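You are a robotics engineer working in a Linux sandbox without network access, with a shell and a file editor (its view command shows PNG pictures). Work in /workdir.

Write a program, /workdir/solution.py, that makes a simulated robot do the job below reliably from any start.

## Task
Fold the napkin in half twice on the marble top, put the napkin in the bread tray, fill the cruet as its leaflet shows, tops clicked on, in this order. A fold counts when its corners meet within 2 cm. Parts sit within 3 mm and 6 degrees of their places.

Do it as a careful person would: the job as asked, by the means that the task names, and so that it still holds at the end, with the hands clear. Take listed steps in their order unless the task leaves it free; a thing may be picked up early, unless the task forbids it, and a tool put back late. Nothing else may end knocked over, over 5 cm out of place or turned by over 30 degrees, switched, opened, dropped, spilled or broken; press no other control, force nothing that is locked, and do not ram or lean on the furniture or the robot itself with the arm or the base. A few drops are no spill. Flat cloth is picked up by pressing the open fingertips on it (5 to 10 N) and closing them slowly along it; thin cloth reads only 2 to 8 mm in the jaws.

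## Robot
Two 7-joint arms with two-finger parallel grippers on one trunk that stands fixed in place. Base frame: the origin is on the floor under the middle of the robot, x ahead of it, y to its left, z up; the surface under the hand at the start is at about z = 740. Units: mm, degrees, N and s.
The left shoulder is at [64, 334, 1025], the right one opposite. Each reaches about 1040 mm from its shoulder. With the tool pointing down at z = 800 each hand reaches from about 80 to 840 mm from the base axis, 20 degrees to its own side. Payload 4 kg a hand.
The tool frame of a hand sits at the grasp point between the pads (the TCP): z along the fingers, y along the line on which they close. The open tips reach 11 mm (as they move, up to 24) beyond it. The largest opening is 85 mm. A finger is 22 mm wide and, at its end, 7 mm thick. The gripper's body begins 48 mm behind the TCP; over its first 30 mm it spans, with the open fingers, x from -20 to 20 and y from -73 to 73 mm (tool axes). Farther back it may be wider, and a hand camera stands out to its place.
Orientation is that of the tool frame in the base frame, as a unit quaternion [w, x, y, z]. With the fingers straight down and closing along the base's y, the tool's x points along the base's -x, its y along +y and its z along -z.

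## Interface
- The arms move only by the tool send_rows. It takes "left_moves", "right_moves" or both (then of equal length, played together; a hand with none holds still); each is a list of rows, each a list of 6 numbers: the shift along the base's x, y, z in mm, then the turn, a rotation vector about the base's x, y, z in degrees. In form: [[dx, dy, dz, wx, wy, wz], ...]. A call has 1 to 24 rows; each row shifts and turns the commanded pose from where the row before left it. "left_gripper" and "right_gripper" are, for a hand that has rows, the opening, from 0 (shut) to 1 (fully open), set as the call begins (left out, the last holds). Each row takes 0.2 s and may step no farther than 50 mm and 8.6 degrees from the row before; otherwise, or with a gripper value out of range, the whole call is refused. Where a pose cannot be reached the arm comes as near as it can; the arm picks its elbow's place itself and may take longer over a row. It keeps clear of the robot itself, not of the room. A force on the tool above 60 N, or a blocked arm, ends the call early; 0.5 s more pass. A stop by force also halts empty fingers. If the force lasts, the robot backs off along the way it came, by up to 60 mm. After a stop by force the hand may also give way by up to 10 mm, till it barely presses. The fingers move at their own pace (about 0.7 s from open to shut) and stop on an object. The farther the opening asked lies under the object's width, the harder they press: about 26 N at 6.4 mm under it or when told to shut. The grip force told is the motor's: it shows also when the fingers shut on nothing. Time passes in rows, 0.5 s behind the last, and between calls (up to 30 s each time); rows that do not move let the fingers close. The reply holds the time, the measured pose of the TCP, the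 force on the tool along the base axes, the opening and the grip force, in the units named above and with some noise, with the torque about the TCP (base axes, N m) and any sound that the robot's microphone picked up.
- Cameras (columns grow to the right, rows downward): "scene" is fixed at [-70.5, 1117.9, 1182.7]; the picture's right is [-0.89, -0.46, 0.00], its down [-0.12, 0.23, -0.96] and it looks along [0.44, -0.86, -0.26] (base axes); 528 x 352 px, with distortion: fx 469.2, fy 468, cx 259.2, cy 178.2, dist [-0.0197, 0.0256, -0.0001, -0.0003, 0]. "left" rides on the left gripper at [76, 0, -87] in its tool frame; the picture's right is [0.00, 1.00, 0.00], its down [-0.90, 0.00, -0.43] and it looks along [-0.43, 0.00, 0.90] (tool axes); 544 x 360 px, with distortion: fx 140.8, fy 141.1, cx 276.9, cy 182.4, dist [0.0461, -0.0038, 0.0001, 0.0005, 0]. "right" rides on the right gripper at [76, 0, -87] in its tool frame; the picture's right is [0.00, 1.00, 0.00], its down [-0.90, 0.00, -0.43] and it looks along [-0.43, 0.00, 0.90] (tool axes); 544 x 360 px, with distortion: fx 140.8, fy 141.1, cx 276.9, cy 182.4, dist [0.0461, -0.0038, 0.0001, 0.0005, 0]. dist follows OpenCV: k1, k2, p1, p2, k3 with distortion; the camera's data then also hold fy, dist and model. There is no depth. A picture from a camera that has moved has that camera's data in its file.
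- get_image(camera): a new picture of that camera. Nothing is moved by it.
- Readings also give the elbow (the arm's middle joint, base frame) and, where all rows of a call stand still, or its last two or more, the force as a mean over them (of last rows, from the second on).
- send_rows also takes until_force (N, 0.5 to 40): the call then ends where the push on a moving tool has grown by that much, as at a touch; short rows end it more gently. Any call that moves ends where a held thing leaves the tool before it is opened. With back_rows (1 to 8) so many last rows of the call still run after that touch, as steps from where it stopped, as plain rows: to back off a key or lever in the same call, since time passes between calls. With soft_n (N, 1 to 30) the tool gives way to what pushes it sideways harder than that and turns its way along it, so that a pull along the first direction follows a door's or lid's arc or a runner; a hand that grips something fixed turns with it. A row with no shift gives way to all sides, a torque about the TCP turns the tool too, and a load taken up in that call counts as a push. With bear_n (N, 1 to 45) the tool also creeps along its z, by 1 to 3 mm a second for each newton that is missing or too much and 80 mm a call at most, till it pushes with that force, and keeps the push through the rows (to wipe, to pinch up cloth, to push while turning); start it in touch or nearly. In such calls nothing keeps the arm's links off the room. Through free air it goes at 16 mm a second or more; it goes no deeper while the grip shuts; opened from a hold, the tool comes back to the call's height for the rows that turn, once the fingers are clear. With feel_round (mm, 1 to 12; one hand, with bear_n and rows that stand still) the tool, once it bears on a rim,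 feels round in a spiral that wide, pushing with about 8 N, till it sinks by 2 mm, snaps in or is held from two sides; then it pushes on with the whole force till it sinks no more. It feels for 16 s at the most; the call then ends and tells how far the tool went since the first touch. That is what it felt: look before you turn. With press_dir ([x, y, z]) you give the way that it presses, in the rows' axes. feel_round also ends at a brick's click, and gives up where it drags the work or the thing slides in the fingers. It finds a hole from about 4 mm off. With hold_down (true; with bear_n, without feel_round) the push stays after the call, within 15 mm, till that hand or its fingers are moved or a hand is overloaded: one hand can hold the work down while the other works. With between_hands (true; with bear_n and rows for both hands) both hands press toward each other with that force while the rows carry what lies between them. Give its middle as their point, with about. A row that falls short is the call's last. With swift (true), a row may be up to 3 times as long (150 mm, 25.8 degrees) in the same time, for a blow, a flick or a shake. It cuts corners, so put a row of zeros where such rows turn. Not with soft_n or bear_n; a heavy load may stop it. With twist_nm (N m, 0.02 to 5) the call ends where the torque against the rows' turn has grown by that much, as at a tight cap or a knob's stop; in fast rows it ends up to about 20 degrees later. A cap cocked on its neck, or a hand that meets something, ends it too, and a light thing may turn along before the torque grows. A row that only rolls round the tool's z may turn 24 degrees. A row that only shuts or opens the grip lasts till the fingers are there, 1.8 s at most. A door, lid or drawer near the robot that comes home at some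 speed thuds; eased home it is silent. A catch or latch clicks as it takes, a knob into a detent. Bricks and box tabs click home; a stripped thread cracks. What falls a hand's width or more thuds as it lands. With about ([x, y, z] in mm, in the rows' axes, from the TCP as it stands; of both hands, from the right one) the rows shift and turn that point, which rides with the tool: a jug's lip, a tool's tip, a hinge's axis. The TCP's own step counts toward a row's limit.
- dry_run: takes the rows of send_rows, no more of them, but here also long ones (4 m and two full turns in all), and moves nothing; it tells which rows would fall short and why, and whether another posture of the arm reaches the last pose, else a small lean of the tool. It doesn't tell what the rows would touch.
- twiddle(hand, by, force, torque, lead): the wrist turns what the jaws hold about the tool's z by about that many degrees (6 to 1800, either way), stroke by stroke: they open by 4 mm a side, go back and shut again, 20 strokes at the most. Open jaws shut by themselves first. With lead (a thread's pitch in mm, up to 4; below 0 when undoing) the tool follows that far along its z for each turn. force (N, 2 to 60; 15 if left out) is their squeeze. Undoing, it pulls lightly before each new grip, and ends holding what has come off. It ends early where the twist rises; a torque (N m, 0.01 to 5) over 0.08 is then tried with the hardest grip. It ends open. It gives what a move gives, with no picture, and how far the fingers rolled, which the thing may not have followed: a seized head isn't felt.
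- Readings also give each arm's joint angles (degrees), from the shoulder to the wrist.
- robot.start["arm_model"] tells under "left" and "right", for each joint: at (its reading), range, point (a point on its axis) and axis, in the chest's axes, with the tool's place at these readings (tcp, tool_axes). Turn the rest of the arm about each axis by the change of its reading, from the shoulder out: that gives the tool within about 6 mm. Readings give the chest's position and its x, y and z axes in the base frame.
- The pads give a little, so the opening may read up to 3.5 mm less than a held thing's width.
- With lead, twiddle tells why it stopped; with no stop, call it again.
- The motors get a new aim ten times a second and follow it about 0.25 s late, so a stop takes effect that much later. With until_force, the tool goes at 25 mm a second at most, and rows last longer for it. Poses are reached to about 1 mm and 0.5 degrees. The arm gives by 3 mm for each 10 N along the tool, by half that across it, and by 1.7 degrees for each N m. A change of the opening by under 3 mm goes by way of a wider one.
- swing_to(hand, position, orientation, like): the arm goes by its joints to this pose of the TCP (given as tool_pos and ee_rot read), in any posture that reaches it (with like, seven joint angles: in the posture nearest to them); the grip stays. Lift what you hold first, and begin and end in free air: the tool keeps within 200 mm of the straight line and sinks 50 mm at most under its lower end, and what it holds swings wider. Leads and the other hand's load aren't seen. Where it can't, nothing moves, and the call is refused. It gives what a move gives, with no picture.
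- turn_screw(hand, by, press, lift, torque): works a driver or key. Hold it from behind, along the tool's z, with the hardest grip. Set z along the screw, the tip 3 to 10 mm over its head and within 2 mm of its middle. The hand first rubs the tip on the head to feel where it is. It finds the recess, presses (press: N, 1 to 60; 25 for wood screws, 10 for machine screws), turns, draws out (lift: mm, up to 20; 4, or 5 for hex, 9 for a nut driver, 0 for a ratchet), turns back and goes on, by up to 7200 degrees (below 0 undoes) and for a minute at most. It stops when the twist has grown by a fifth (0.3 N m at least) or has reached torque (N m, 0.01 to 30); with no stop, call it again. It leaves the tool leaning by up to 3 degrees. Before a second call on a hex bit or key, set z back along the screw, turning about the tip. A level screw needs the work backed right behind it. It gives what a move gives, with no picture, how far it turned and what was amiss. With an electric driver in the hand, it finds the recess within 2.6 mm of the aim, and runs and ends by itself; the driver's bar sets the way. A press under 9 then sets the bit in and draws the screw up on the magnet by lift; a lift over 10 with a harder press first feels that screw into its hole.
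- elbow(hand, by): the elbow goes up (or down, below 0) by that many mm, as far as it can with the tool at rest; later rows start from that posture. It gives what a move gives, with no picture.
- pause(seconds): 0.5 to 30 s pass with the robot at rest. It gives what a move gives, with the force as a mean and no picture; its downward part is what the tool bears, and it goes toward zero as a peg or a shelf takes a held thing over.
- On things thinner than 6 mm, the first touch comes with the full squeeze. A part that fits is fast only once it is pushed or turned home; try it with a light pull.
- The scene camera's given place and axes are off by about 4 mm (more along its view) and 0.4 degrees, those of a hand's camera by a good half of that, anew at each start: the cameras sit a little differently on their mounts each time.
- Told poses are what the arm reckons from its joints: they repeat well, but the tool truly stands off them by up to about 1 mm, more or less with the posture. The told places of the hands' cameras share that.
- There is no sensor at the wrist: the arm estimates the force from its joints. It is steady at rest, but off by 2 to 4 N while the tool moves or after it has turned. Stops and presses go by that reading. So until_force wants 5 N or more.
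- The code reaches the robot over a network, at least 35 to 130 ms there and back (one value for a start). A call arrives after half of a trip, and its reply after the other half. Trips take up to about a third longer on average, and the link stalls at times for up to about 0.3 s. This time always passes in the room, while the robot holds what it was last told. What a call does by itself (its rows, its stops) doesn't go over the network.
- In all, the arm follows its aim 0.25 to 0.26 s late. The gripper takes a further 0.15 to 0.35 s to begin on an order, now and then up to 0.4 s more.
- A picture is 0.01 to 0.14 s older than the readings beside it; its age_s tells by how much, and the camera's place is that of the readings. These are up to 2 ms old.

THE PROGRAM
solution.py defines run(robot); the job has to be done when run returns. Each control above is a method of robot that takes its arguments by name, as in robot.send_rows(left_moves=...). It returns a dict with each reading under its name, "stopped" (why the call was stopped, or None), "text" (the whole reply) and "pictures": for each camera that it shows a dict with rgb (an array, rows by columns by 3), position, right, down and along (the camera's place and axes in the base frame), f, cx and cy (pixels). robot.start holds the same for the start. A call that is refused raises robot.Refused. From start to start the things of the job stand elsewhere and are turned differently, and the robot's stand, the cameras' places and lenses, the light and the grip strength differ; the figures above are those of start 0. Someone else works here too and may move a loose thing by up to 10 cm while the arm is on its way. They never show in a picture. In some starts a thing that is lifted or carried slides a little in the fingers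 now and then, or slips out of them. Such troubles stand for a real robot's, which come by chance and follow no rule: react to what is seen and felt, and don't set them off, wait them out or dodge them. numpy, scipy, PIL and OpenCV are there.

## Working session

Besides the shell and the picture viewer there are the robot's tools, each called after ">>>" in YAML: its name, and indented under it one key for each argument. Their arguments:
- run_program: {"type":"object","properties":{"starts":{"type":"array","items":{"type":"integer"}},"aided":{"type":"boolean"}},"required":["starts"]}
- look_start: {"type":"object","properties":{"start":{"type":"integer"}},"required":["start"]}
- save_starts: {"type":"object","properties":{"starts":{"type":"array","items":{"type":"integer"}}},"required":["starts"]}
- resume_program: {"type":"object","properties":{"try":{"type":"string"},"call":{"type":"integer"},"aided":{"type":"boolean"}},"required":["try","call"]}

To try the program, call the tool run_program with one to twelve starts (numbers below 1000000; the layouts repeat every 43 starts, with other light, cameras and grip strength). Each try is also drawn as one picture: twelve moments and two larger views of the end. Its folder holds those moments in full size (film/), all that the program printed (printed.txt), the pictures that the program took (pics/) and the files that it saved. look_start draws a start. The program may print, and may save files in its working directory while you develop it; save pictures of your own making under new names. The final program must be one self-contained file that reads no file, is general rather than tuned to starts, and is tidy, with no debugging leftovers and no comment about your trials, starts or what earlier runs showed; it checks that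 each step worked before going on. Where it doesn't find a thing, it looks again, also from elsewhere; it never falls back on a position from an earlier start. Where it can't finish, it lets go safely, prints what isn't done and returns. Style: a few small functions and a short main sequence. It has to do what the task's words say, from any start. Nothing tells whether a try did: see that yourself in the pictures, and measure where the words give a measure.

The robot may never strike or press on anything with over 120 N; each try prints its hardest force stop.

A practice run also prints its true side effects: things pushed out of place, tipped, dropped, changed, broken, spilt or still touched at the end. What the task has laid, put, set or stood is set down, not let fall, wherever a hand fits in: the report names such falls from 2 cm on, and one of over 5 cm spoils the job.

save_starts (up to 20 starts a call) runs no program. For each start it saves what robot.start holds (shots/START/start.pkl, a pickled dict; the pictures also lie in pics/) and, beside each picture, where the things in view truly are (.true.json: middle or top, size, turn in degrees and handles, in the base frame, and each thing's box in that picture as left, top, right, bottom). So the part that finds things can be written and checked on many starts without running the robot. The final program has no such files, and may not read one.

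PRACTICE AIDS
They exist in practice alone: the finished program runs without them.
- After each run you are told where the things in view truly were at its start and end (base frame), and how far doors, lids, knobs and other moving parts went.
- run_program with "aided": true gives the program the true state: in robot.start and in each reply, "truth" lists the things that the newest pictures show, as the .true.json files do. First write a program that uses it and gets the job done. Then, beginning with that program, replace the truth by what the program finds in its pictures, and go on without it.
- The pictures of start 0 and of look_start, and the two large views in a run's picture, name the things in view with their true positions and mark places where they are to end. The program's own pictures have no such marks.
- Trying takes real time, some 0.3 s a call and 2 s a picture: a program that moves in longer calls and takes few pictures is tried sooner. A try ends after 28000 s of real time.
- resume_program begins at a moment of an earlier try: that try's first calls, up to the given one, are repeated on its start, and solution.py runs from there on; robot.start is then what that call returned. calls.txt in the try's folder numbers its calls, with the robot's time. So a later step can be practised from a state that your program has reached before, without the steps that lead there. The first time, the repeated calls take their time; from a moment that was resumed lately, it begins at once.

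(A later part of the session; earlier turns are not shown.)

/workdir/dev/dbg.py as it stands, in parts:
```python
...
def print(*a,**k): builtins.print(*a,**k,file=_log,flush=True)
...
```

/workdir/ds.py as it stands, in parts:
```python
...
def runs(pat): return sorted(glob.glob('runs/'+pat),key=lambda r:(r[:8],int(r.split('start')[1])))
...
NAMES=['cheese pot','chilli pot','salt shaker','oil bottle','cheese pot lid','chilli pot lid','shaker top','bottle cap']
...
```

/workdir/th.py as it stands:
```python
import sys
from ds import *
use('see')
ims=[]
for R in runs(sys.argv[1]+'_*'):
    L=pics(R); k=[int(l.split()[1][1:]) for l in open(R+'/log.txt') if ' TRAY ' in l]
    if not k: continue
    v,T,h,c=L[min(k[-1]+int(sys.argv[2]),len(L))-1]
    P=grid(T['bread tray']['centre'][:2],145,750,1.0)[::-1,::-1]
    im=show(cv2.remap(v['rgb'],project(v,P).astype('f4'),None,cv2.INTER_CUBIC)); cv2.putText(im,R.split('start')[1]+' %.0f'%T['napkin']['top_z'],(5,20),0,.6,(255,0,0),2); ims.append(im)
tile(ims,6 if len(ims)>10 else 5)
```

>>> run_program:
  starts: [7,11,19,26,27,38,18,41]
  aided: true

```text
start 7: the program ran to its end; ended at 619 s after 365 calls; force stops 0; side effects: none; picture: runs/035_start7/film.png
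truly, at the start (base frame, mm): napkin middle [508.0, -53.0, 741.0], its own corners [[350.0, 79.0, 741.0], [369.0, -204.0, 741.0], [667.0, -191.0, 741.0], [645.0, 104.0, 741.0]], 99% lying open; marble top top [593.0, -115.0, 740.0], turned -90.0 degrees; tray top [506.0, 230.0, 745.0], turned -119.0 degrees; cruet stand middle [559.0, -343.0, 751.0], turned -94.0 degrees; oil bottle middle [457.0, -517.0, 791.0], turned 46.0 degrees; salt shaker middle [420.0, -353.0, 775.0], turned -30.0 degrees; chilli pot middle [323.0, -352.0, 767.0], turned -125.0 degrees; cheese pot middle [593.0, -490.0, 767.0], turned -147.0 degrees; bottle cap middle [352.0, -414.0, 748.0], turned 175.0 degrees; shaker top middle [315.0, -238.0, 749.0], turned 22.0 degrees; chilli pot lid middle [363.0, -487.0, 747.0], turned -3.0 degrees; cheese pot lid middle [413.0, -426.0, 747.0], turned -86.0 degrees; bread tray middle [506.0, 230.0, 757.0], turned -119.0 degrees; cruet leaflet middle [807.0, -314.0, 873.0], turned -91.0 degrees
truly, at the end (base frame, mm): napkin middle [512.0, 262.0, 748.0], its own corners [[523.0, 164.0, 753.0], [525.0, 161.0, 746.0], [526.0, 162.0, 746.0], [530.0, 174.0, 752.0]], 26% lying open; marble top top [593.0, -115.0, 740.0], turned -90.0 degrees; tray top [521.0, 260.0, 745.0], turned -120.0 degrees; cruet stand middle [559.0, -343.0, 751.0], turned -95.0 degrees; oil bottle middle [595.0, -313.0, 797.0], turned 46.0 degrees; salt shaker middle [587.0, -377.0, 781.0], turned -60.0 degrees; chilli pot middle [528.0, -308.0, 773.0], turned -86.0 degrees; cheese pot middle [522.0, -372.0, 773.0], turned -145.0 degrees; bottle cap middle [595.0, -313.0, 845.0], turned -176.0 degrees; shaker top middle [587.0, -377.0, 817.0], turned 32.0 degrees; chilli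 pot lid middle [528.0, -308.0, 799.0], turned -64.0 degrees; cheese pot lid middle [522.0, -372.0, 799.0], turned -77.0 degrees; label middle [538.0, 448.0, 816.0], turned -90.0 degrees; bread tray middle [521.0, 260.0, 757.0], turned -120.0 degrees; label feeder middle [591.0, 448.0, 777.0], turned -90.0 degrees; mailer right inner wall middle [406.0, 524.0, 741.0], turned to 0.0 degrees (shut 90.0, open 0.0)
truly, parts that move: mailer right inner wall turns from 90 (shut) to 0 (open) degrees: 0 at the start, 0 to 0 on the way, 0 at the end

start 11: the program ran to its end; ended at 630 s after 375 calls; force stops 0; side effects: none; picture: runs/035_start11/film.png
truly, at the start (base frame, mm): napkin middle [590.0, 31.0, 741.0], its own corners [[420.0, 146.0, 741.0], [468.0, -133.0, 741.0], [762.0, -90.0, 741.0], [714.0, 194.0, 745.0]], 99% lying open; marble top top [643.0, -15.0, 740.0], turned -90.0 degrees; tray top [675.0, 303.0, 745.0], turned -101.0 degrees; cruet stand middle [631.0, -387.0, 751.0], turned -13.0 degrees; oil bottle middle [690.0, -260.0, 791.0], turned -57.0 degrees; salt shaker middle [422.0, -225.0, 775.0], turned 70.0 degrees; chilli pot middle [650.0, -178.0, 767.0], turned 164.0 degrees; cheese pot middle [430.0, -368.0, 767.0], turned -114.0 degrees; bottle cap middle [344.0, -261.0, 748.0], turned 121.0 degrees; shaker top middle [455.0, -304.0, 749.0], turned 90.0 degrees; chilli pot lid middle [368.0, -448.0, 747.0], turned 22.0 degrees; cheese pot lid middle [561.0, -230.0, 747.0], turned 157.0 degrees; bread tray middle [675.0, 303.0, 757.0], turned -101.0 degrees
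truly, at the end (base frame, mm): napkin middle [680.0, 329.0, 751.0], its own corners [[611.0, 271.0, 748.0], [613.0, 257.0, 762.0], [614.0, 257.0, 760.0], [607.0, 275.0, 749.0]], 26% lying open; marble top top [643.0, -15.0, 740.0], turned -90.0 degrees; tray top [681.0, 339.0, 745.0], turned -102.0 degrees; cruet stand middle [631.0, -387.0, 751.0], turned -13.0 degrees; oil bottle middle [606.0, -346.0, 797.0], turned -65.0 degrees; salt shaker middle [671.0, -363.0, 781.0], turned 104.0 degrees; chilli pot middle [590.0, -410.0, 773.0], turned 97.0 degrees; cheese pot middle [656.0, -425.0, 773.0], turned 174.0 degrees; bottle cap middle [606.0, -346.0, 845.0], turned 121.0 degrees; shaker top middle [671.0, -363.0, 817.0], turned 94.0 degrees; chilli pot lid middle [590.0, -410.0, 799.0], turned 9.0 degrees; cheese pot lid middle [656.0, -425.0, 799.0], turned 166.0 degrees; label middle [588.0, 548.0, 816.0], turned -90.0 degrees; bread tray middle [681.0, 339.0, 757.0], turned -102.0 degrees; label feeder middle [641.0, 548.0, 777.0], turned -90.0 degrees; mailer right inner wall middle [456.0, 624.0, 741.0], turned to 0.0 degrees (shut 90.0, open 0.0)
truly, parts that move: mailer right inner wall turns from 90 (shut) to 0 (open) degrees: 0 at the start, 0 to 0 on the way, 0 at the end

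start 19: the program ran to its end; ended at 596 s after 345 calls; force stops 0; side effects: none; picture: runs/035_start19/film.png
truly, at the start (base frame, mm): napkin middle [685.0, -31.0, 741.0], its own corners [[532.0, 107.0, 741.0], [543.0, -179.0, 741.0], [837.0, -174.0, 749.0], [825.0, 123.0, 741.0]], 99% lying open; marble top top [743.0, -15.0, 740.0], turned -90.0 degrees; tray top [593.0, 285.0, 745.0], turned -82.0 degrees; cruet stand middle [698.0, -315.0, 751.0], turned -179.0 degrees; oil bottle middle [514.0, -180.0, 791.0], turned -134.0 degrees; salt shaker middle [529.0, -431.0, 775.0], turned 159.0 degrees; chilli pot middle [654.0, -465.0, 767.0], turned -50.0 degrees; cheese pot middle [455.0, -426.0, 767.0], turned 34.0 degrees; bottle cap middle [801.0, -179.0, 748.0], turned -2.0 degrees; shaker top middle [473.0, -279.0, 749.0], turned -24.0 degrees; chilli pot lid middle [546.0, -283.0, 747.0], turned -88.0 degrees; cheese pot lid middle [541.0, -346.0, 747.0], turned 169.0 degrees; bread tray middle [593.0, 285.0, 757.0], turned -82.0 degrees
truly, at the end (base frame, mm): napkin middle [582.0, 293.0, 748.0], its own corners [[506.0, 231.0, 751.0], [506.0, 228.0, 750.0], [506.0, 227.0, 746.0], [513.0, 227.0, 757.0]], 25% lying open; marble top top [743.0, -15.0, 740.0], turned -90.0 degrees; tray top [594.0, 285.0, 745.0], turned -82.0 degrees; cruet stand middle [700.0, -322.0, 751.0], turned 175.0 degrees; oil bottle middle [730.0, -357.0, 797.0], turned -119.0 degrees; salt shaker middle [664.0, -353.0, 781.0], turned 146.0 degrees; chilli pot middle [737.0, -293.0, 773.0], turned -36.0 degrees; cheese pot middle [670.0, -285.0, 773.0], turned -16.0 degrees; bottle cap middle [730.0, -357.0, 845.0], turned -9.0 degrees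; shaker top middle [664.0, -353.0, 817.0], turned -101.0 degrees; chilli pot lid middle [737.0, -293.0, 799.0], turned -82.0 degrees; cheese pot lid middle [670.0, -285.0, 799.0], turned 75.0 degrees; bread tray middle [594.0, 285.0, 757.0], turned -82.0 degrees; label middle [688.0, 548.0, 816.0], turned -90.0 degrees; mailer right inner wall middle [555.0, 624.0, 741.0], turned to 0.0 degrees (shut 90.0, open 0.0); label feeder middle [741.0, 548.0, 777.0], turned -90.0 degrees
truly, parts that move: mailer right inner wall turns from 90 (shut) to 0 (open) degrees: 0 at the start, 0 to 0 on the way, 0 at the end

start 26: the program ran to its end; ended at 613 s after 380 calls; force stops 0; side effects: none; picture: runs/035_start26/film.png
truly, at the start (base frame, mm): napkin middle [446.0, -32.0, 741.0], its own corners [[290.0, 102.0, 741.0], [305.0, -181.0, 741.0], [602.0, -174.0, 741.0], [586.0, 123.0, 741.0]], 100% lying open; marble top top [543.0, -65.0, 740.0], turned -90.0 degrees; tray top [404.0, 278.0, 745.0], turned -98.0 degrees; cruet stand middle [530.0, -350.0, 751.0], turned -90.0 degrees; oil bottle middle [567.0, -207.0, 791.0], turned -88.0 degrees; salt shaker middle [321.0, -391.0, 775.0], turned 171.0 degrees; chilli pot middle [237.0, -435.0, 767.0], turned 101.0 degrees; cheese pot middle [440.0, -465.0, 767.0], turned -99.0 degrees; bottle cap middle [237.0, -336.0, 748.0], turned -44.0 degrees; shaker top middle [409.0, -305.0, 749.0], turned -111.0 degrees; chilli pot lid middle [264.0, -160.0, 747.0], turned 4.0 degrees; cheese pot lid middle [346.0, -487.0, 747.0], turned 122.0 degrees; bread tray middle [404.0, 278.0, 757.0], turned -98.0 degrees
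truly, at the end (base frame, mm): napkin middle [407.0, 289.0, 748.0], its own corners [[471.0, 210.0, 748.0], [470.0, 215.0, 747.0], [471.0, 216.0, 746.0], [471.0, 215.0, 750.0]], 25% lying open; marble top top [543.0, -65.0, 740.0], turned -90.0 degrees; tray top [403.0, 278.0, 745.0], turned -98.0 degrees; cruet stand middle [529.0, -349.0, 751.0], turned -90.0 degrees; oil bottle middle [560.0, -315.0, 797.0], turned -76.0 degrees; salt shaker middle [560.0, -381.0, 781.0], turned 152.0 degrees; chilli pot middle [496.0, -315.0, 773.0], turned 129.0 degrees; cheese pot middle [496.0, -381.0, 773.0], turned -100.0 degrees; bottle cap middle [560.0, -315.0, 845.0], turned -13.0 degrees; shaker top middle [560.0, -381.0, 817.0], turned 171.0 degrees; chilli pot lid middle [496.0, -315.0, 799.0], turned 17.0 degrees; cheese pot lid middle [496.0, -381.0, 799.0], turned -171.0 degrees; bread tray middle [403.0, 278.0, 757.0], turned -98.0 degrees; label middle [488.0, 498.0, 816.0], turned -90.0 degrees; label feeder middle [541.0, 498.0, 777.0], turned -90.0 degrees; cruet leaflet middle [747.0, -251.0, 873.0], turned -88.0 degrees
truly, parts that move: mailer right inner wall turns from 90 (shut) to 0 (open) degrees: 0 at the start, 0 to 0 on the way, 0 at the end

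start 27: the program ran to its end; ended at 556 s after 321 calls; force stops 0; side effects: none; picture: runs/035_start27/film.png
truly, at the start (base frame, mm): napkin middle [565.0, 11.0, 741.0], its own corners [[405.0, 141.0, 741.0], [427.0, -141.0, 741.0], [725.0, -127.0, 741.0], [701.0, 170.0, 741.0]], 99% lying open; marble top top [643.0, -15.0, 740.0], turned -90.0 degrees; tray top [642.0, 347.0, 745.0], turned -103.0 degrees; cruet stand middle [631.0, -239.0, 751.0], turned 175.0 degrees; oil bottle middle [365.0, -381.0, 791.0], turned 36.0 degrees; salt shaker middle [459.0, -200.0, 775.0], turned 14.0 degrees; chilli pot middle [478.0, -328.0, 767.0], turned -37.0 degrees; cheese pot middle [374.0, -452.0, 767.0], turned -42.0 degrees; bottle cap middle [382.0, -171.0, 748.0], turned -49.0 degrees; shaker top middle [372.0, -264.0, 749.0], turned 127.0 degrees; chilli pot lid middle [710.0, -360.0, 747.0], turned -180.0 degrees; cheese pot lid middle [615.0, -431.0, 747.0], turned 50.0 degrees; bread tray middle [642.0, 347.0, 757.0], turned -103.0 degrees
truly, at the end (base frame, mm): napkin middle [650.0, 331.0, 748.0], its own corners [[569.0, 278.0, 748.0], [575.0, 267.0, 747.0], [575.0, 266.0, 746.0], [565.0, 280.0, 748.0]], 26% lying open; marble top top [643.0, -15.0, 740.0], turned -90.0 degrees; tray top [642.0, 348.0, 745.0], turned -103.0 degrees; cruet stand middle [632.0, -241.0, 751.0], turned 175.0 degrees; oil bottle middle [662.0, -276.0, 797.0], turned -19.0 degrees; salt shaker middle [595.0, -272.0, 781.0], turned 53.0 degrees; chilli pot middle [669.0, -210.0, 773.0], turned -42.0 degrees; cheese pot middle [602.0, -206.0, 773.0], turned -83.0 degrees; bottle cap middle [662.0, -276.0, 845.0], turned -46.0 degrees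; shaker top middle [595.0, -272.0, 817.0], turned 146.0 degrees; chilli pot lid middle [669.0, -210.0, 799.0], turned -161.0 degrees; cheese pot lid middle [602.0, -206.0, 799.0], turned 0.0 degrees; bread tray middle [642.0, 348.0, 757.0], turned -103.0 degrees; label middle [588.0, 548.0, 816.0], turned -90.0 degrees; label feeder middle [641.0, 548.0, 777.0], turned -90.0 degrees; mailer right inner wall middle [455.0, 624.0, 741.0], turned to 0.0 degrees (shut 90.0, open 0.0)
truly, parts that move: mailer right inner wall turns from 90 (shut) to 0 (open) degrees: 0 at the start, 0 to 0 on the way, 0 at the end; mailer right lid wing turns from 90 (shut) to 0 (open) degrees: 0 at the start, 0 to 0 on the way, 0 at the end

start 38: the program ran to its end; ended at 620 s after 376 calls; force stops 0; side effects: none; picture: runs/035_start38/film.png
truly, at the start (base frame, mm): napkin middle [622.0, -30.0, 741.0], its own corners [[461.0, 98.0, 741.0], [486.0, -183.0, 741.0], [783.0, -165.0, 741.0], [756.0, 132.0, 741.0]], 100% lying open; marble top top [693.0, -65.0, 740.0], turned -90.0 degrees; tray top [661.0, 311.0, 745.0], turned -84.0 degrees; cruet stand middle [665.0, -358.0, 751.0], turned -96.0 degrees; oil bottle middle [480.0, -294.0, 791.0], turned -98.0 degrees; salt shaker middle [691.0, -232.0, 775.0], turned 58.0 degrees; chilli pot middle [666.0, -473.0, 767.0], turned -83.0 degrees; cheese pot middle [515.0, -393.0, 767.0], turned 121.0 degrees; bottle cap middle [487.0, -450.0, 748.0], turned 180.0 degrees; shaker top middle [424.0, -406.0, 749.0], turned 103.0 degrees; chilli pot lid middle [400.0, -195.0, 747.0], turned -128.0 degrees; cheese pot lid middle [386.0, -506.0, 747.0], turned 1.0 degrees; bread tray middle [661.0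, 311.0, 757.0], turned -84.0 degrees
truly, at the end (base frame, mm): napkin middle [675.0, 304.0, 748.0], its own corners [[617.0, 222.0, 748.0], [626.0, 220.0, 747.0], [627.0, 220.0, 746.0], [619.0, 222.0, 750.0]], 26% lying open; marble top top [693.0, -65.0, 740.0], turned -90.0 degrees; tray top [661.0, 311.0, 745.0], turned -84.0 degrees; cruet stand middle [667.0, -360.0, 751.0], turned -97.0 degrees; oil bottle middle [703.0, -331.0, 797.0], turned -83.0 degrees; salt shaker middle [696.0, -398.0, 781.0], turned 38.0 degrees; chilli pot middle [638.0, -324.0, 773.0], turned -41.0 degrees; cheese pot middle [631.0, -388.0, 773.0], turned 137.0 degrees; bottle cap middle [703.0, -331.0, 845.0], turned -170.0 degrees; shaker top middle [696.0, -398.0, 817.0], turned 122.0 degrees; chilli pot lid middle [638.0, -324.0, 799.0], turned -114.0 degrees; cheese pot lid middle [631.0, -388.0, 799.0], turned 44.0 degrees; label middle [638.0, 498.0, 816.0], turned -90.0 degrees; bread tray middle [661.0, 311.0, 757.0], turned -84.0 degrees; mailer right inner wall middle [506.0, 574.0, 741.0], turned to 0.0 degrees (shut 90.0, open 0.0); label feeder middle [691.0, 498.0, 777.0], turned -90.0 degrees
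truly, parts that move: mailer right inner wall turns from 90 (shut) to 0 (open) degrees: 0 at the start, 0 to 0 on the way, 0 at the end

start 18: the program ran to its end; ended at 851 s after 510 calls; force stops 0; side effects: none; picture: runs/035_start18/film.png
truly, at the start (base frame, mm): napkin middle [508.0, -15.0, 741.0], its own corners [[355.0, 122.0, 741.0], [364.0, -161.0, 741.0], [661.0, -159.0, 741.0], [651.0, 138.0, 741.0]], 100% lying open; marble top top [593.0, -65.0, 740.0], turned -90.0 degrees; tray top [469.0, 260.0, 745.0], turned -115.0 degrees; cruet stand middle [576.0, -332.0, 751.0], turned -89.0 degrees; oil bottle middle [655.0, -215.0, 791.0], turned 61.0 degrees; salt shaker middle [428.0, -246.0, 775.0], turned 160.0 degrees; chilli pot middle [522.0, -216.0, 767.0], turned -163.0 degrees; cheese pot middle [449.0, -446.0, 767.0], turned -169.0 degrees; bottle cap middle [372.0, -444.0, 748.0], turned 6.0 degrees; shaker top middle [308.0, -335.0, 749.0], turned -108.0 degrees; chilli pot lid middle [301.0, -431.0, 747.0], turned 34.0 degrees; cheese pot lid middle [558.0, -461.0, 747.0], turned -40.0 degrees; bread tray middle [469.0, 260.0, 757.0], turned -115.0 degrees
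truly, at the end (base frame, mm): napkin middle [478.0, 289.0, 748.0], its own corners [[490.0, 193.0, 748.0], [500.0, 189.0, 746.0], [502.0, 189.0, 746.0], [488.0, 201.0, 751.0]], 27% lying open; marble top top [593.0, -65.0, 740.0], turned -90.0 degrees; tray top [483.0, 292.0, 745.0], turned -116.0 degrees; cruet stand middle [580.0, -334.0, 751.0], turned -89.0 degrees; oil bottle middle [613.0, -301.0, 797.0], turned 75.0 degrees; salt shaker middle [614.0, -368.0, 781.0], turned 134.0 degrees; chilli pot middle [547.0, -303.0, 773.0], turned -111.0 degrees; cheese pot middle [548.0, -367.0, 773.0], turned -141.0 degrees; bottle cap middle [613.0, -301.0, 845.0], turned 48.0 degrees; shaker top middle [614.0, -368.0, 817.0], turned -90.0 degrees; chilli pot lid middle [547.0, -303.0, 799.0], turned 51.0 degrees; cheese pot lid middle [548.0, -367.0, 799.0], turned -24.0 degrees; bread tray middle [483.0, 292.0, 757.0], turned -116.0 degrees; label middle [538.0, 498.0, 816.0], turned -90.0 degrees; label feeder middle [591.0, 498.0, 777.0], turned -90.0 degrees; mailer right inner wall middle [406.0, 574.0, 741.0], turned to 0.0 degrees (shut 90.0, open 0.0)
truly, parts that move: mailer right inner wall turns from 90 (shut) to 0 (open) degrees: 0 at the start, 0 to 0 on the way, 0 at the end

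start 41: the program ran to its end; ended at 659 s after 403 calls; force stops 0; side effects: none; picture: runs/035_start41/film.png
truly, at the start (base frame, mm): napkin middle [486.0, -79.0, 741.0], its own corners [[329.0, 53.0, 741.0], [346.0, -229.0, 741.0], [644.0, -219.0, 741.0], [625.0, 78.0, 741.0]], 100% lying open; marble top top [593.0, -115.0, 740.0], turned -90.0 degrees; tray top [542.0, 270.0, 745.0], turned -89.0 degrees; cruet stand middle [598.0, -471.0, 751.0], turned 25.0 degrees; oil bottle middle [579.0, -275.0, 791.0], turned -74.0 degrees; salt shaker middle [462.0, -304.0, 775.0], turned -177.0 degrees; chilli pot middle [418.0, -376.0, 767.0], turned -70.0 degrees; cheese pot middle [430.0, -501.0, 767.0], turned -101.0 degrees; bottle cap middle [521.0, -268.0, 748.0], turned 83.0 degrees; shaker top middle [309.0, -332.0, 749.0], turned -16.0 degrees; chilli pot lid middle [654.0, -317.0, 747.0], turned 115.0 degrees; cheese pot lid middle [308.0, -460.0, 747.0], turned -58.0 degrees
truly, at the end (base frame, mm): napkin middle [544.0, 276.0, 749.0], its own corners [[472.0, 214.0, 749.0], [469.0, 208.0, 746.0], [469.0, 207.0, 746.0], [474.0, 210.0, 752.0]], 25% lying open; marble top top [593.0, -115.0, 740.0], turned -90.0 degrees; tray top [542.0, 270.0, 745.0], turned -89.0 degrees; cruet stand middle [601.0, -471.0, 751.0], turned 25.0 degrees; oil bottle middle [557.0, -456.0, 797.0], turned 8.0 degrees; salt shaker middle [616.0, -426.0, 781.0], turned -116.0 degrees; chilli pot middle [584.0, -514.0, 773.0], turned -97.0 degrees; cheese pot middle [646.0, -485.0, 773.0], turned -93.0 degrees; bottle cap middle [557.0, -456.0, 845.0], turned 87.0 degrees; shaker top middle [616.0, -426.0, 817.0], turned 23.0 degrees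; chilli pot lid middle [584.0, -514.0, 799.0], turned 74.0 degrees; cheese pot lid middle [646.0, -485.0, 799.0], turned -110.0 degrees; label middle [538.0, 448.0, 816.0], turned -90.0 degrees; bread tray middle [542.0, 270.0, 757.0], turned -89.0 degrees; label feeder middle [591.0, 448.0, 777.0], turned -90.0 degrees; mailer right inner wall middle [405.0, 524.0, 741.0], turned to 0.0 degrees (shut 90.0, open 0.0)
truly, parts that move: mailer right inner wall turns from 90 (shut) to 0 (open) degrees: 0 at the start, 0 to 0 on the way, 0 at the end
```

```bash
cd /workdir && cat > sm.py <<'EOF'
import sys,re
from ds import *
for R in [r for p in sys.argv[1:] for r in runs(p+'_*')]:
    t=open(R+'/log.txt').read()
    L=t.split('\n'); n=int(R.split('start')[1])
    print('== %d L%d'%(n,n%43),'folds',[re.search(r'max (\d+)',l).group(1) for l in L if ' FOLD ' in l or ' TRAY ' in l],'off',[l.split('off')[1] for l in L if ' TRAY ' in l],'gap',[l.split()[-1] for l in L if ' gap ' in l],'pins',sum(' pinch ' in l for l in L),'snaps',t.count('snap'),'surveys',t.count(' survey '))
    last=''
    for l in L:
        if ' plan ' in l: last=l.split('plan')[1]
        if re.search(r'False|None|PRESS|Not done|#STOP|#dbg',l) or ('#TXT' in l and 'snap' not in l): print('   ',l.strip()[:130],'<'+last[:40] if 'FIT' in l or 'PRESS' in l else '')
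EOF
python3 sm.py 035; python3 th.py 035 1
```

```text
== 7 L7 folds ['4', '10', '15'] off [' [-9.  2.]'] gap ['0', '28'] pins 3 snaps 4 surveys 5
    #TXT 362.3 the right tool went since the first touch: [-0.5, 0.9, -0.9] 
    #TXT 407.0 the right tool went since the first touch: [0.8, 3.6, -0.7] 
    407 p56 insert False [0.1 2.9 7.2] true [-1.9 -1.1 22.6] 3 
    425 p56 FIT chilli pot lid False < chilli pot lid (0, -166, -231) room 20 
    #TXT 477.9 the right tool went since the first touch: [-1.4, -2.1, -8.1] 
    #STOP 500.0 in row 7 (right hand): the held thing left the tool; the commanded pose is now the measured one [488.7, -328.2, 934.0] 
    #TXT 500.0 heard: thud 
    503 p67 FIT shaker top False < shaker top (0, -148, -139) room 30 15
    #TXT 557.2 the right tool went since the first touch: [-2.6, -0.5, -1.5] 
    #TXT 603.2 the right tool went since the first touch: [-0.1, -0.3, -0.1] 
    616 p79 PRESS True [836.0, 853.0] 0 < bottle cap (0, -150, -132) room 59 20
== 11 L11 folds ['7', '5', '23'] off [' [ -1. -10.]'] gap ['-6', '-5', '35'] pins 4 snaps 4 surveys 4
    #TXT 489.5 the right tool went since the first touch: [1.8, 0.0, -1.0] 
    #TXT 525.3 the right tool went since the first touch: [-1.2, 1.5, -1.4] 
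    #TXT 570.9 the right tool went since the first touch: [2.1, -1.1, -1.1] 
    #TXT 624.7 the right tool went since the first touch: [2.2, -0.1, -0.7] 
== 18 L18 folds ['5', '14', '19'] off [' [-5. -3.]'] gap ['-3', '28'] pins 3 snaps 4 surveys 7
    #TXT 481.7 the right tool went since the first touch: [0.4, 0.8, -1.0] 
    #TXT 528.5 the right tool went since the first touch: [0.5, -2.7, 0.4] 
    544 p74 PRESS True [792.0, 806.0] 0 < chilli pot lid (0, -146, -135) room 12 
    #TXT 586.2 the right tool went since the first touch: [0.9, -2.3, -1.8] 
    586 p77 insert False [ 1.2 -2.   5. ] true [ 0.1  0.6 20.6] 5 
    602 p77 FIT shaker top False < shaker top (0, -150, -133) room 8 14
    #TXT 658.8 the right tool went since the first touch: [0.2, -2.0, -1.2] 
    #TXT 761.4 the right tool went since the first touch: [-0.6, -0.1, 0.1] 
    761 p89 insert False [ 3.  -1.2 13.2] true [ 1.1  0.5 24.1] 0 
    777 p89 FIT bottle cap False < bottle cap (0, -174, -131) room 23 20
    #TXT 845.4 the right tool went since the first touch: [0.3, -0.1, -1.0] 
== 19 L19 folds ['6', '12', '13'] off [' [-12.   8.]'] gap ['67'] pins 3 snaps 4 surveys 4
    #TXT 311.5 the right tool went since the first touch: [-0.4, -0.7, 0.0] 
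    #TXT 437.9 the right tool went since the first touch: [0.5, 3.0, -2.0] 
    #TXT 478.6 the right tool went since the first touch: [3.0, -4.5, -1.8] 
    #TXT 510.8 the right tool went since the first touch: [-0.1, 0.9, -11.9] 
    #TXT 577.8 the right tool went since the first touch: [0.3, 1.1, -0.1] 
    592 p70 PRESS True [836.0, 853.0] 0 < bottle cap (15, -148, -151) room 23 22
== 26 L26 folds ['4', '11', '6'] off [' [ 4. 11.]'] gap ['50'] pins 3 snaps 4 surveys 6
    pin cheese pot lid 0.00 None 
    386 p59 pick None 57.2 true [ -7.1 -61.6  48.9] 0 
    391 p59 FIT cheese pot lid False < cheese pot lid (-8, -88, -316) room 13 
    #TXT 442.9 the right tool went since the first touch: [-0.8, 0.7, -6.5] 
    #TXT 483.5 the right tool went since the first touch: [-0.2, 2.1, -5.1] 
    #TXT 530.2 the right tool went since the first touch: [-1.9, 1.2, -2.1] 
    545 p76 pick None 40.4 true [ 3.   3.5 25.4] 0 
    549 p76 FIT bottle cap False < bottle cap (-15, -180, -148) room 20 21
    #TXT 607.2 the right tool went since the first touch: [0.3, 2.0, -3.8] 
== 27 L27 folds ['4', '7', '17'] off [' [  8. -17.]'] gap ['63'] pins 3 snaps 4 surveys 3
    #TXT 380.8 the right tool went since the first touch: [-2.2, -3.2, -7.6] 
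    #TXT 413.8 the right tool went since the first touch: [0.8, 0.6, -7.8] 
    #TXT 459.7 the right tool went since the first touch: [-3.1, -1.8, -1.1] 
    #TXT 537.9 the right tool went since the first touch: [0.5, 0.2, -0.2] 
    553 p61 PRESS True [836.0, 853.0] 0 < bottle cap (0, -148, -149) room 108 24
== 38 L38 folds ['5', '11', '10'] off [' [14. -7.]'] gap ['90'] pins 3 snaps 4 surveys 5
    #TXT 443.8 the right tool went since the first touch: [-0.7, 1.5, -7.2] 
    #TXT 491.5 the right tool went since the first touch: [-0.1, -0.2, -0.5] 
    506 p73 PRESS True [792.0, 806.0] 0 < chilli pot lid (0, -152, -143) room 124
    #TXT 549.8 the right tool went since the first touch: [-0.2, -3.0, -2.0] 
    #TXT 603.3 the right tool went since the first touch: [0.7, -0.1, -0.1] 
    616 p79 PRESS True [836.0, 853.0] 0 < bottle cap (0, -150, -139) room 29 22
== 41 L41 folds ['6', '15', '8'] off [' [2. 6.]'] gap ['100'] pins 3 snaps 4 surveys 6
    131 p25 lower False 9 [-0.3 -0.4 57.6] [-1.7, -1.1, 2.0] true [  1.4  -0.5 119.8] 1 
    #TXT 500.1 the right tool went since the first touch: [2.2, 2.0, -0.9] 
    #TXT 552.6 the right tool went since the first touch: [-2.5, 0.1, -0.1] 
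    567 p81 PRESS True [792.0, 806.0] 0 < chilli pot lid (0, -158, -199) room 21 
    #TXT 597.0 the right tool went since the first touch: [-0.2, -1.0, -0.8] 
    #TXT 641.9 the right tool went since the first touch: [0.1, 0.8, 0.0] 
    655 p87 PRESS True [836.0, 853.0] 0 < bottle cap (0, -151, -148) room 99 34
```

View /workdir/v/a.png

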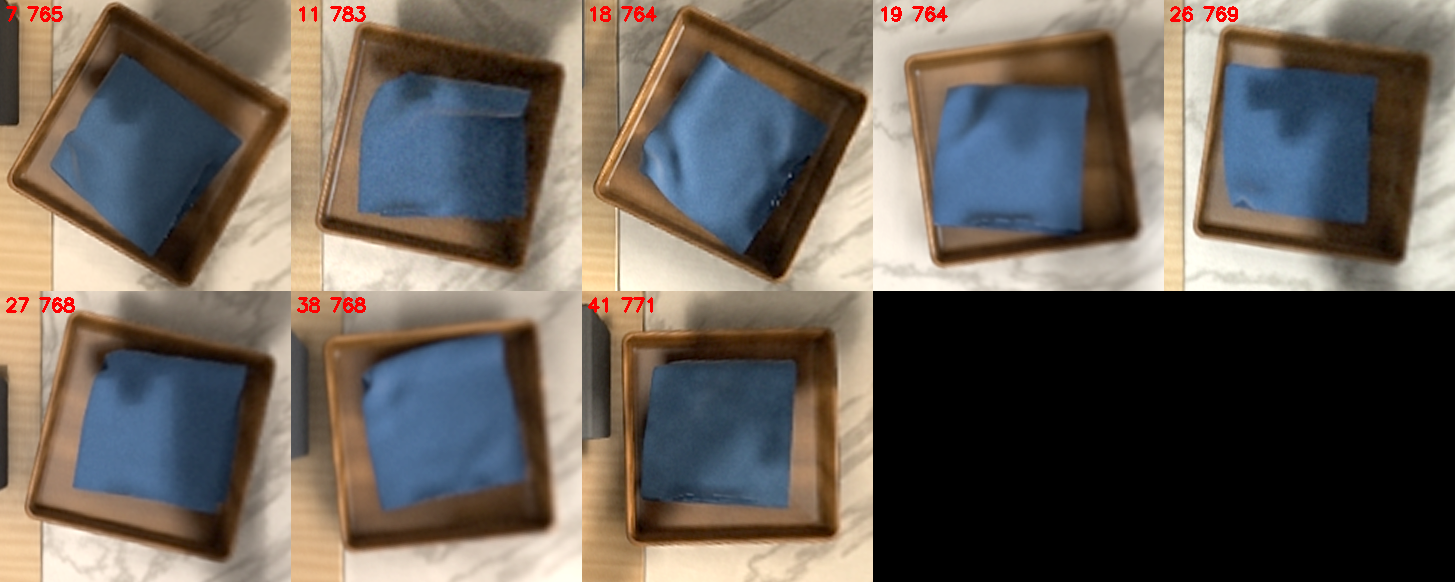

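```bash
cd /workdir && echo 7; awk '$1>=478 && $1<=525 || /^  #/ && $2>478 && $2<525' runs/035_start7/log.txt | cut -c1-160; echo 41; sed -n 4,16p runs/035_start41/log.txt | cut -c1-160;  awk '$1>=105 && $1<=136' runs/035_start41/trace.txt | sed 's/E \[.*\] g/g/' | cut -c1-170; echo 26; grep -B8 -A12 "pick None 40.4" runs/035_start26/log.txt | cut -c1-160
```

```text
7
481 p65 LEFT chilli pot lid [528.0, -308.0, 799.0] [792.0, 806.0] 0
481 p65 FIT chilli pot lid True
481 p65 plan shaker top (0, -148, -139) room 30 15
498 p67 pick [ 0.4 -0.  22.8] 40.5 true [ 0.2 -0.8 22.7] 0
  #STOP 500.0 in row 7 (right hand): the held thing left the tool; the commanded pose is now the measured one [488.7, -328.2, 934.0]
  #TXT 500.0 heard: thud
503 p67 LEFT shaker top [396.0, -278.0, 749.0] [740.0, 758.0] 0
503 p67 FIT shaker top False
513 p73 survey ['0.7', '1.0'] stand 0.7
513 p73 plan shaker top (0, -150, -139) room 55 15
41
 48 p12 survey ['1.4', '0.5', '0.0', '0.5', '1.0', '0.5', '0.5', '0.5'] stand 0.7
 67 p14 overview right sides [293.9 277.1 293.  292.6] turn 3.2
 67 p14 plan salt shaker (0, -150, -152) room 30 30
     pin salt shaker 0.39 (array([ 0.2, -1. ]), array([ 0.2, -1. ]))
     pin salt shaker 0.55 (array([0.5, 0.5]), array([ 0.6, -0.5]))
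 82 p16 pick [ 1.2 -0.  51.6] 39.6 true [ 1.1  0.2 51.7] 0
 91 p16 lower True 9 [0.5 0.3 0.2] [-0.3, -0.5, 0.6] true [ 1.3 -0.2 51.8] 0
 95 p16 LEFT salt shaker [533.0, -354.0, 775.0] [740.0, 810.0] 0
105 p22 survey ['1.4', '0.5', '1.1', '0.5', '1.0', '0.5', '0.5', '1.0'] stand 0.7
114 p23 overview right sides [294.3 277.7 293.2 292.8] turn 3.3
114 p23 plan oil bottle (0, -148, -160) room 27 20
     pin oil bottle 0.97 (array([ 0.3, -0.6]), array([ 0.3, -1.1]))
     pin oil bottle 0.95 (array([0.4, 0.3]), array([ 0.6, -0.8]))
105.2 send_ r 4 {} [ 302.1 -304.6  899.8] [-180.    0.] F [ 1.  -0.2  0.5] g 85.1 
109.4 send_ r 1 {} [ 303.  -303.9  935.1] [-180.    0.] F [ 0.1  0.  -1.5] g 85.1 
112.5 send_ r 13 {} [ 449.8 -300.8 1000. ] [-90.   0.] F [ 0.2 -0.7 -0.9] g 85.1 
114.1 send_ r 5 {'right_gripper': 1.0} [ 486.1 -104.5  984.3] [-90.   0.] F [ 0.6 -1.2 -1.2] g 85.1 
117.1 send_ r 9 {'right_gripper': 0.6588235294117647} [ 578.8 -275.9  934.2] [-148.    0.] F [ 0.2  1.5 -0.6] g 56.3 
118.4 send_ r 3 {} [ 579.  -276.7  875.6] [-148.    0.] F [ 0.8  0.2 -0.5] g 56.3 
119.2 send_ r 1 {'until_force': 12} [ 578.8 -276.7  875.4] [-148.    0.] F [-0.2  0.3  0.6] g 56.3 
120.1 send_ r 1 {} [ 578.8 -276.6  860.3] [-148.    0.] F [-1.1  0.2  0.7] g 56.3 
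123.1 send_ r 12 {'until_force': 12} [ 579.8 -276.5  802.2] [-148.    0.] F [ 0.9 -0.4  0.4] g 56.3 
124.9 send_ r 4 {'right_gripper': 0.0} [ 579.7 -276.2  802.3] [-148.    0.] F [ 0.5 -0.7  0.6] g 39.6 
126.5 send_ r 3 {} [ 579.3 -276.5  860.4] [-148.    0.] F [ 2.1  0.3 -0.2] g 18.0 
127.9 send_ r 4 {} [ 579.3 -276.5  935.6] [-148.    0.] F [-0.2 -0.5 -1.5] g 18.0 
129.4 send_ r 4 {} [ 451.8 -305.2  935.3] [-160.    0.] F [ 0.9 -1.  -1.1] g 18.0 
130.8 send_ r 4 {} [ 451.4 -305.3  860.3] [-160.    0.] F [0.  0.3 0.6] g 18.0 
131.9 send_ r 6 {'until_force': 12} [ 452.1 -305.1  859.8] [-160.    0.] F [-1.7 -1.1  2. ] g 17.6 stopped in row 3 (right hand): the force on the tool changed by as much
133.1 send_ r 3 {'right_gripper': 0.6588235294117647} [ 452.1 -305.1  859.8] [-160.1   -0.1] F [-0.5 -0.8 -1. ] g 56.0 
133.9 send_ r 1 {} [ 452.1 -305.1  859.9] [-160.1   -0.1] F [-0.2 -1.  -0.8] g 56.0 
135.2 send_ r 4 {} [ 451.7 -305.6  936.2] [-160.1   -0.1] F [ 0.5 -1.2 -2.2] g 56.0 
26
512 p74 lower True 6 [ 0.8 -0.4  0.1] [-0.5, 0.5, 1.2] true [-1.4 -0.5 23.2] 0
  #TXT 530.2 the right tool went since the first touch: [-1.9, 1.2, -2.1]
530 p74 insert True [-1.1  0.6 -2.3] true [-0.8  0.3 20.8] 1
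534 p74 LEFT shaker top [560.0, -381.0, 817.0] [808.0, 826.0] 0
534 p74 FIT shaker top True
534 p74 plan bottle cap (-15, -180, -148) room 20 21
     pin bottle cap 0.63 (array([-0.8,  0.3]), array([1.2, 1.3]))
     pin bottle cap 0.56 (array([ 0.3, -1.4]), array([ 1.5, -0.1]))
545 p76 pick None 40.4 true [ 3.   3.5 25.4] 0
549 p76 LEFT bottle cap [237.0, -336.0, 748.0] [740.0, 757.0] 0
549 p76 FIT bottle cap False
559 p82 survey ['2.2'] stand 2.2
559 p82 plan bottle cap (-15, -180, -148) room 20 21
     pin bottle cap 0.63 (array([-1.4,  0.3]), array([0.6, 1.3]))
     pin bottle cap 0.54 (array([ 0.7, -1.1]), array([1.3, 0.2]))
576 p84 pick [ 3.3  0.  26.4] 23.6 true [ 3.5 -0.2 24.8] 0
     pin oil bottle 0.95 (array([-2.7,  1.6]), array([0.3, 0.6]))
578 p85 sight true [ 4.  -0.7 26.7] 0
584 p85 lower True 6 [ 0.3  0.2 11.7] [1.7, 2.6, 1.6] true [ 3.5  0.  25.5] 0
  #TXT 607.2 the right tool went since the first touch: [0.3, 2.0, -3.8]
  #TXT 607.2 heard: snap
```

```bash
cd /workdir && awk '$1>=538 && $1<=548' runs/035_start26/trace.txt | sed 's/E \[.*\] g/g/' | cut -c1-200; python3 - <<'EOF'
import re
from ds import *
for R in runs('034_*')+runs('035_*'):
    L=open(R+'/log.txt').read().split('\n')
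    for i,l in enumerate(L):
        if ' insert ' in l:
            j=max(k for k in range(i) if ' lower ' in L[k]); p=max(k for k in range(i) if ' plan ' in L[k]); s=max(k for k in range(i) if ' sight ' in L[k]); pk=max(k for k in range(i) if ' pick ' in L[k])
            name=L[p].split('plan ')[1].split(' (')[0]
            if name not in NAMES[4:]: continue
            f=lambda t:np.array([float(x) for x in re.findall(r'-?\d+\.\d*',t)])
            lo=f(L[j].split('True 6')[1]); ins=f(L[i].split('insert')[1]); pin=f(L[s-1].split('array')[-1]); pkv=f(L[pk].split('pick')[1])
            snap=any('snap' in x for x in L[j:i])
            if lo[2]>4 or not snap: print(R[7:].replace('start',''),name[:3]+name[-3:],'L'+L[p].split('(')[1].split(',')[0],'sight',pin,'held err',pkv[4:7]-pkv[:3],'z0 %.1f'%lo[2],'end',ins[:3],'tilt',L[i].split()[-1],'snap' if snap else 'True' in L[i] and 'press' or 'FAIL')
EOF
```

```text
539.3 send_ r 5 {} [ 240.8 -331.6  824.5] [-180.  -15.] F [ 1.4 -0.7  1.2] g 40.4 
541.5 send_ r 8 {'until_force': 12} [ 240.5 -331.2  787.7] [-180.  -15.] F [-1.4 -0.5 -2.5] g 40.4 
542.7 send_ r 1 {} [ 240.5 -332.6  787.9] [-180.  -15.] F [-1.4  0.9 -2.5] g 40.4 
545.0 send_ r 6 {'until_force': 12} [ 240.8 -332.6  764.8] [-180.  -15.] F [ 1.7 -0.5  3.4] g 40.4 stopped in row 6 (right hand): the force on the tool changed by as much as was asked; the commanded p
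546.2 send_ r 3 {'right_gripper': 0.47058823529411764} [ 240.8 -332.6  764.8] [-179.9  -15.3] F [ 1.2 -0.5  3. ] g 40.4 
547.6 send_ r 4 {} [ 241.2 -332.4  830. ] [-179.9  -15.3] F [ 0.1 -1.   1.4] g 40.4 
4_8 chelid L0 sight [0.7 1. ] held err [-1.4 -0.2  0.4] z0 7.4 end [0.9 1.2 0.4] tilt 1 snap
4_8 shatop L-8 sight [0.3 1. ] held err [ 0.3 -0.2  0.6] z0 0.3 end [-2.2 -4.   0.1] tilt 3 press
4_8 botcap L-8 sight [0.1 1.3] held err [-2.3  0.5  1.9] z0 13.1 end [ 0.1 -1.3  2.3] tilt 1 press
4_9 chelid L0 sight [-1.9  1.5] held err [1.1 0.2 0.2] z0 7.4 end [-0.3 -3.3 -0.5] tilt 0 snap
4_9 shatop L0 sight [-1.9  1. ] held err [ 1.7 -0.1  0.4] z0 7.0 end [ 0.7 -1.2 -1.4] tilt 0 snap
4_9 botcap L0 sight [-1.5  1. ] held err [ 1.7  0.2 -0.1] z0 0.9 end [ 0.3 -0.   0.6] tilt 0 press
4_10 chelid L0 sight [-0.2  1.9] held err [-1.2  0.2 -0.3] z0 7.8 end [  2.1  -2.7 -22.3] tilt 0 snap
4_10 chilid L-22 sight [-0.4  1.3] held err [-2.3 -0.4  0.4] z0 6.4 end [  0.7  -0.2 -14.1] tilt 0 snap
4_10 shatop L0 sight [-0.8  1.2] held err [-1.7 -0.1 -1. ] z0 6.8 end [  1.6   0.2 -38.5] tilt 0 snap
4_10 botcap L0 sight [0.1 1.1] held err [-1.4 -0.3 -0.1] z0 12.1 end [ 1.8 -0.9  1.1] tilt 0 press
4_15 chilid L0 sight [ 0.3 -0.1] held err [ 1.3  0.5 -0.1] z0 7.9 end [-2.   0.4 -3.5] tilt 0 snap
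4_15 shatop L8 sight [ 0.8 -0.6] held err [-0.1 -0.3  0.6] z0 0.8 end [ 3.6  4.5 -0.6] tilt 4 press
4_15 botcap L8 sight [ 0.8 -0.8] held err [-0.6 -0.  -0.2] z0 11.7 end [1.2 1.6 1. ] tilt 1 press
5_7 chilid L0 sight [1.1 0.2] held err [-0.7  0.2  0.1] z0 8.5 end [0.1 2.9 7.2] tilt 3 FAIL
5_7 chilid L0 sight [ 1.3 -0.3] held err [-1.2  0.   0.1] z0 8.2 end [-0.4 -2.9 -0.2] tilt 0 snap
5_7 shatop L0 sight [-0.3  0.4] held err [-0.6 -0.9 -0.2] z0 -0.3 end [-1.9 -0.5 -1.8] tilt 0 press
5_7 botcap L0 sight [ 1. -0.] held err [-1.3 -0.4  1.7] z0 2.4 end [ 0.9 -0.1  2.1] tilt 0 press
5_11 chilid L-22 sight [-1.   0.7] held err [0.1 0.1 0.6] z0 7.9 end [-0.3  0.4  0.3] tilt 0 snap
5_11 shatop L0 sight [-0.4  0.8] held err [0.  0.7 0.1] z0 -0.0 end [ 2.6 -1.5 -1.2] tilt 1 press
5_11 botcap L0 sight [-0.5  0.5] held err [0.3 0.8 1.9] z0 13.5 end [ 3.7 -0.2  1.9] tilt 1 snap
5_18 chilid L0 sight [ 0.3 -0.3] held err [0.  0.  0.2] z0 1.4 end [ 1.5 -2.8  1.8] tilt 0 press
5_18 shatop L0 sight [ 0.8 -0. ] held err [-0.4 -0.2 -0.7] z0 7.2 end [ 1.2 -2.   5. ] tilt 5 FAIL
5_18 shatop L0 sight [ 0.1 -0.2] held err [ 0.8  0.3 -0.7] z0 0.0 end [ 0.1 -1.8 -1.6] tilt 0 press
5_18 botcap L0 sight [1.1 0.1] held err [-0.8 -0.3  1.4] z0 13.4 end [ 3.  -1.2 13.2] tilt 0 FAIL
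5_18 botcap L0 sight [ 0.6 -0.6] held err [-0.8  0.   0.3] z0 12.0 end [0.1 1.1 0.1] tilt 0 snap
5_19 shatop L0 sight [-1.2 -0.7] held err [ 1.3 -0.2  0.2] z0 7.2 end [ 0.7  0.5 -4.9] tilt 0 snap
5_19 botcap L15 sight [-1.  1.] held err [ 0.4 -0.5  0.3] z0 12.0 end [1.3 0.1 1.3] tilt 1 press
5_26 chelid L-22 sight [0.3 0.4] held err [-1.3 -0.2  1.2] z0 4.1 end [ 0.   0.1 -3.1] tilt 0 snap
5_26 chilid L0 sight [0.5 0.5] held err [-1.4  0.2  0.6] z0 8.1 end [-0.1  1.3 -3.5] tilt 0 snap
5_26 shatop L0 sight [-0.4 -0.7] held err [-0.4 -0.4  0.1] z0 0.1 end [-1.1  0.6 -2.3] tilt 1 press
5_26 botcap L-15 sight [0.3 0.6] held err [ 0.2 -0.2 -1.6] z0 11.7 end [ 0.1  1.1 -3.2] tilt 1 snap
5_27 chelid L-8 sight [-0.2 -0.9] held err [0.6 0.5 1. ] z0 7.8 end [-1.2 -2.2 -0.3] tilt 1 snap
5_27 chilid L0 sight [-0.4  0.1] held err [-1.1 -0.2 -0.3] z0 7.7 end [1.5 0.9 0. ] tilt 0 snap
5_27 shatop L0 sight [-0.2 -1. ] held err [ 0.5 -0.1 -0.3] z0 -0.2 end [-2.8 -2.  -1.1] tilt 1 press
5_27 botcap L0 sight [ 0.7 -1. ] held err [-1.2 -0.1 -0.1] z0 12.2 end [2.1 2.3 1.2] tilt 0 press
5_38 chelid L-28 sight [-0.2 -0.7] held err [-1.1  0.  -0.1] z0 7.5 end [ 1.   0.9 -0.8] tilt 0 snap
5_38 chilid L0 sight [0.3 0.1] held err [-0.3  0.2 -0.1] z0 0.1 end [ 0.4  0.3 -0.7] tilt 2 press
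5_38 shatop L0 sight [0.4 0.2] held err [-0.2  0.2  0. ] z0 0.0 end [-0.  -2.8 -1.9] tilt 1 press
5_38 botcap L0 sight [ 1.3 -0.5] held err [-0.1  0.  -0.2] z0 12.0 end [0.3 0.6 1.4] tilt 0 press
5_41 chilid L0 sight [ 0.  -0.8] held err [-0.5 -0.2  1.5] z0 9.1 end [-0.4  0.3  2.1] tilt 0 press
5_41 shatop L0 sight [ 0.  -0.2] held err [ 0.4 -0.4  0.1] z0 8.1 end [ 0.3 -0.6  0.4] tilt 0 snap
5_41 botcap L0 sight [-0.3  0.2] held err [0.8 0.  0.1] z0 1.6 end [0.7 0.5 1.4] tilt 0 press
```

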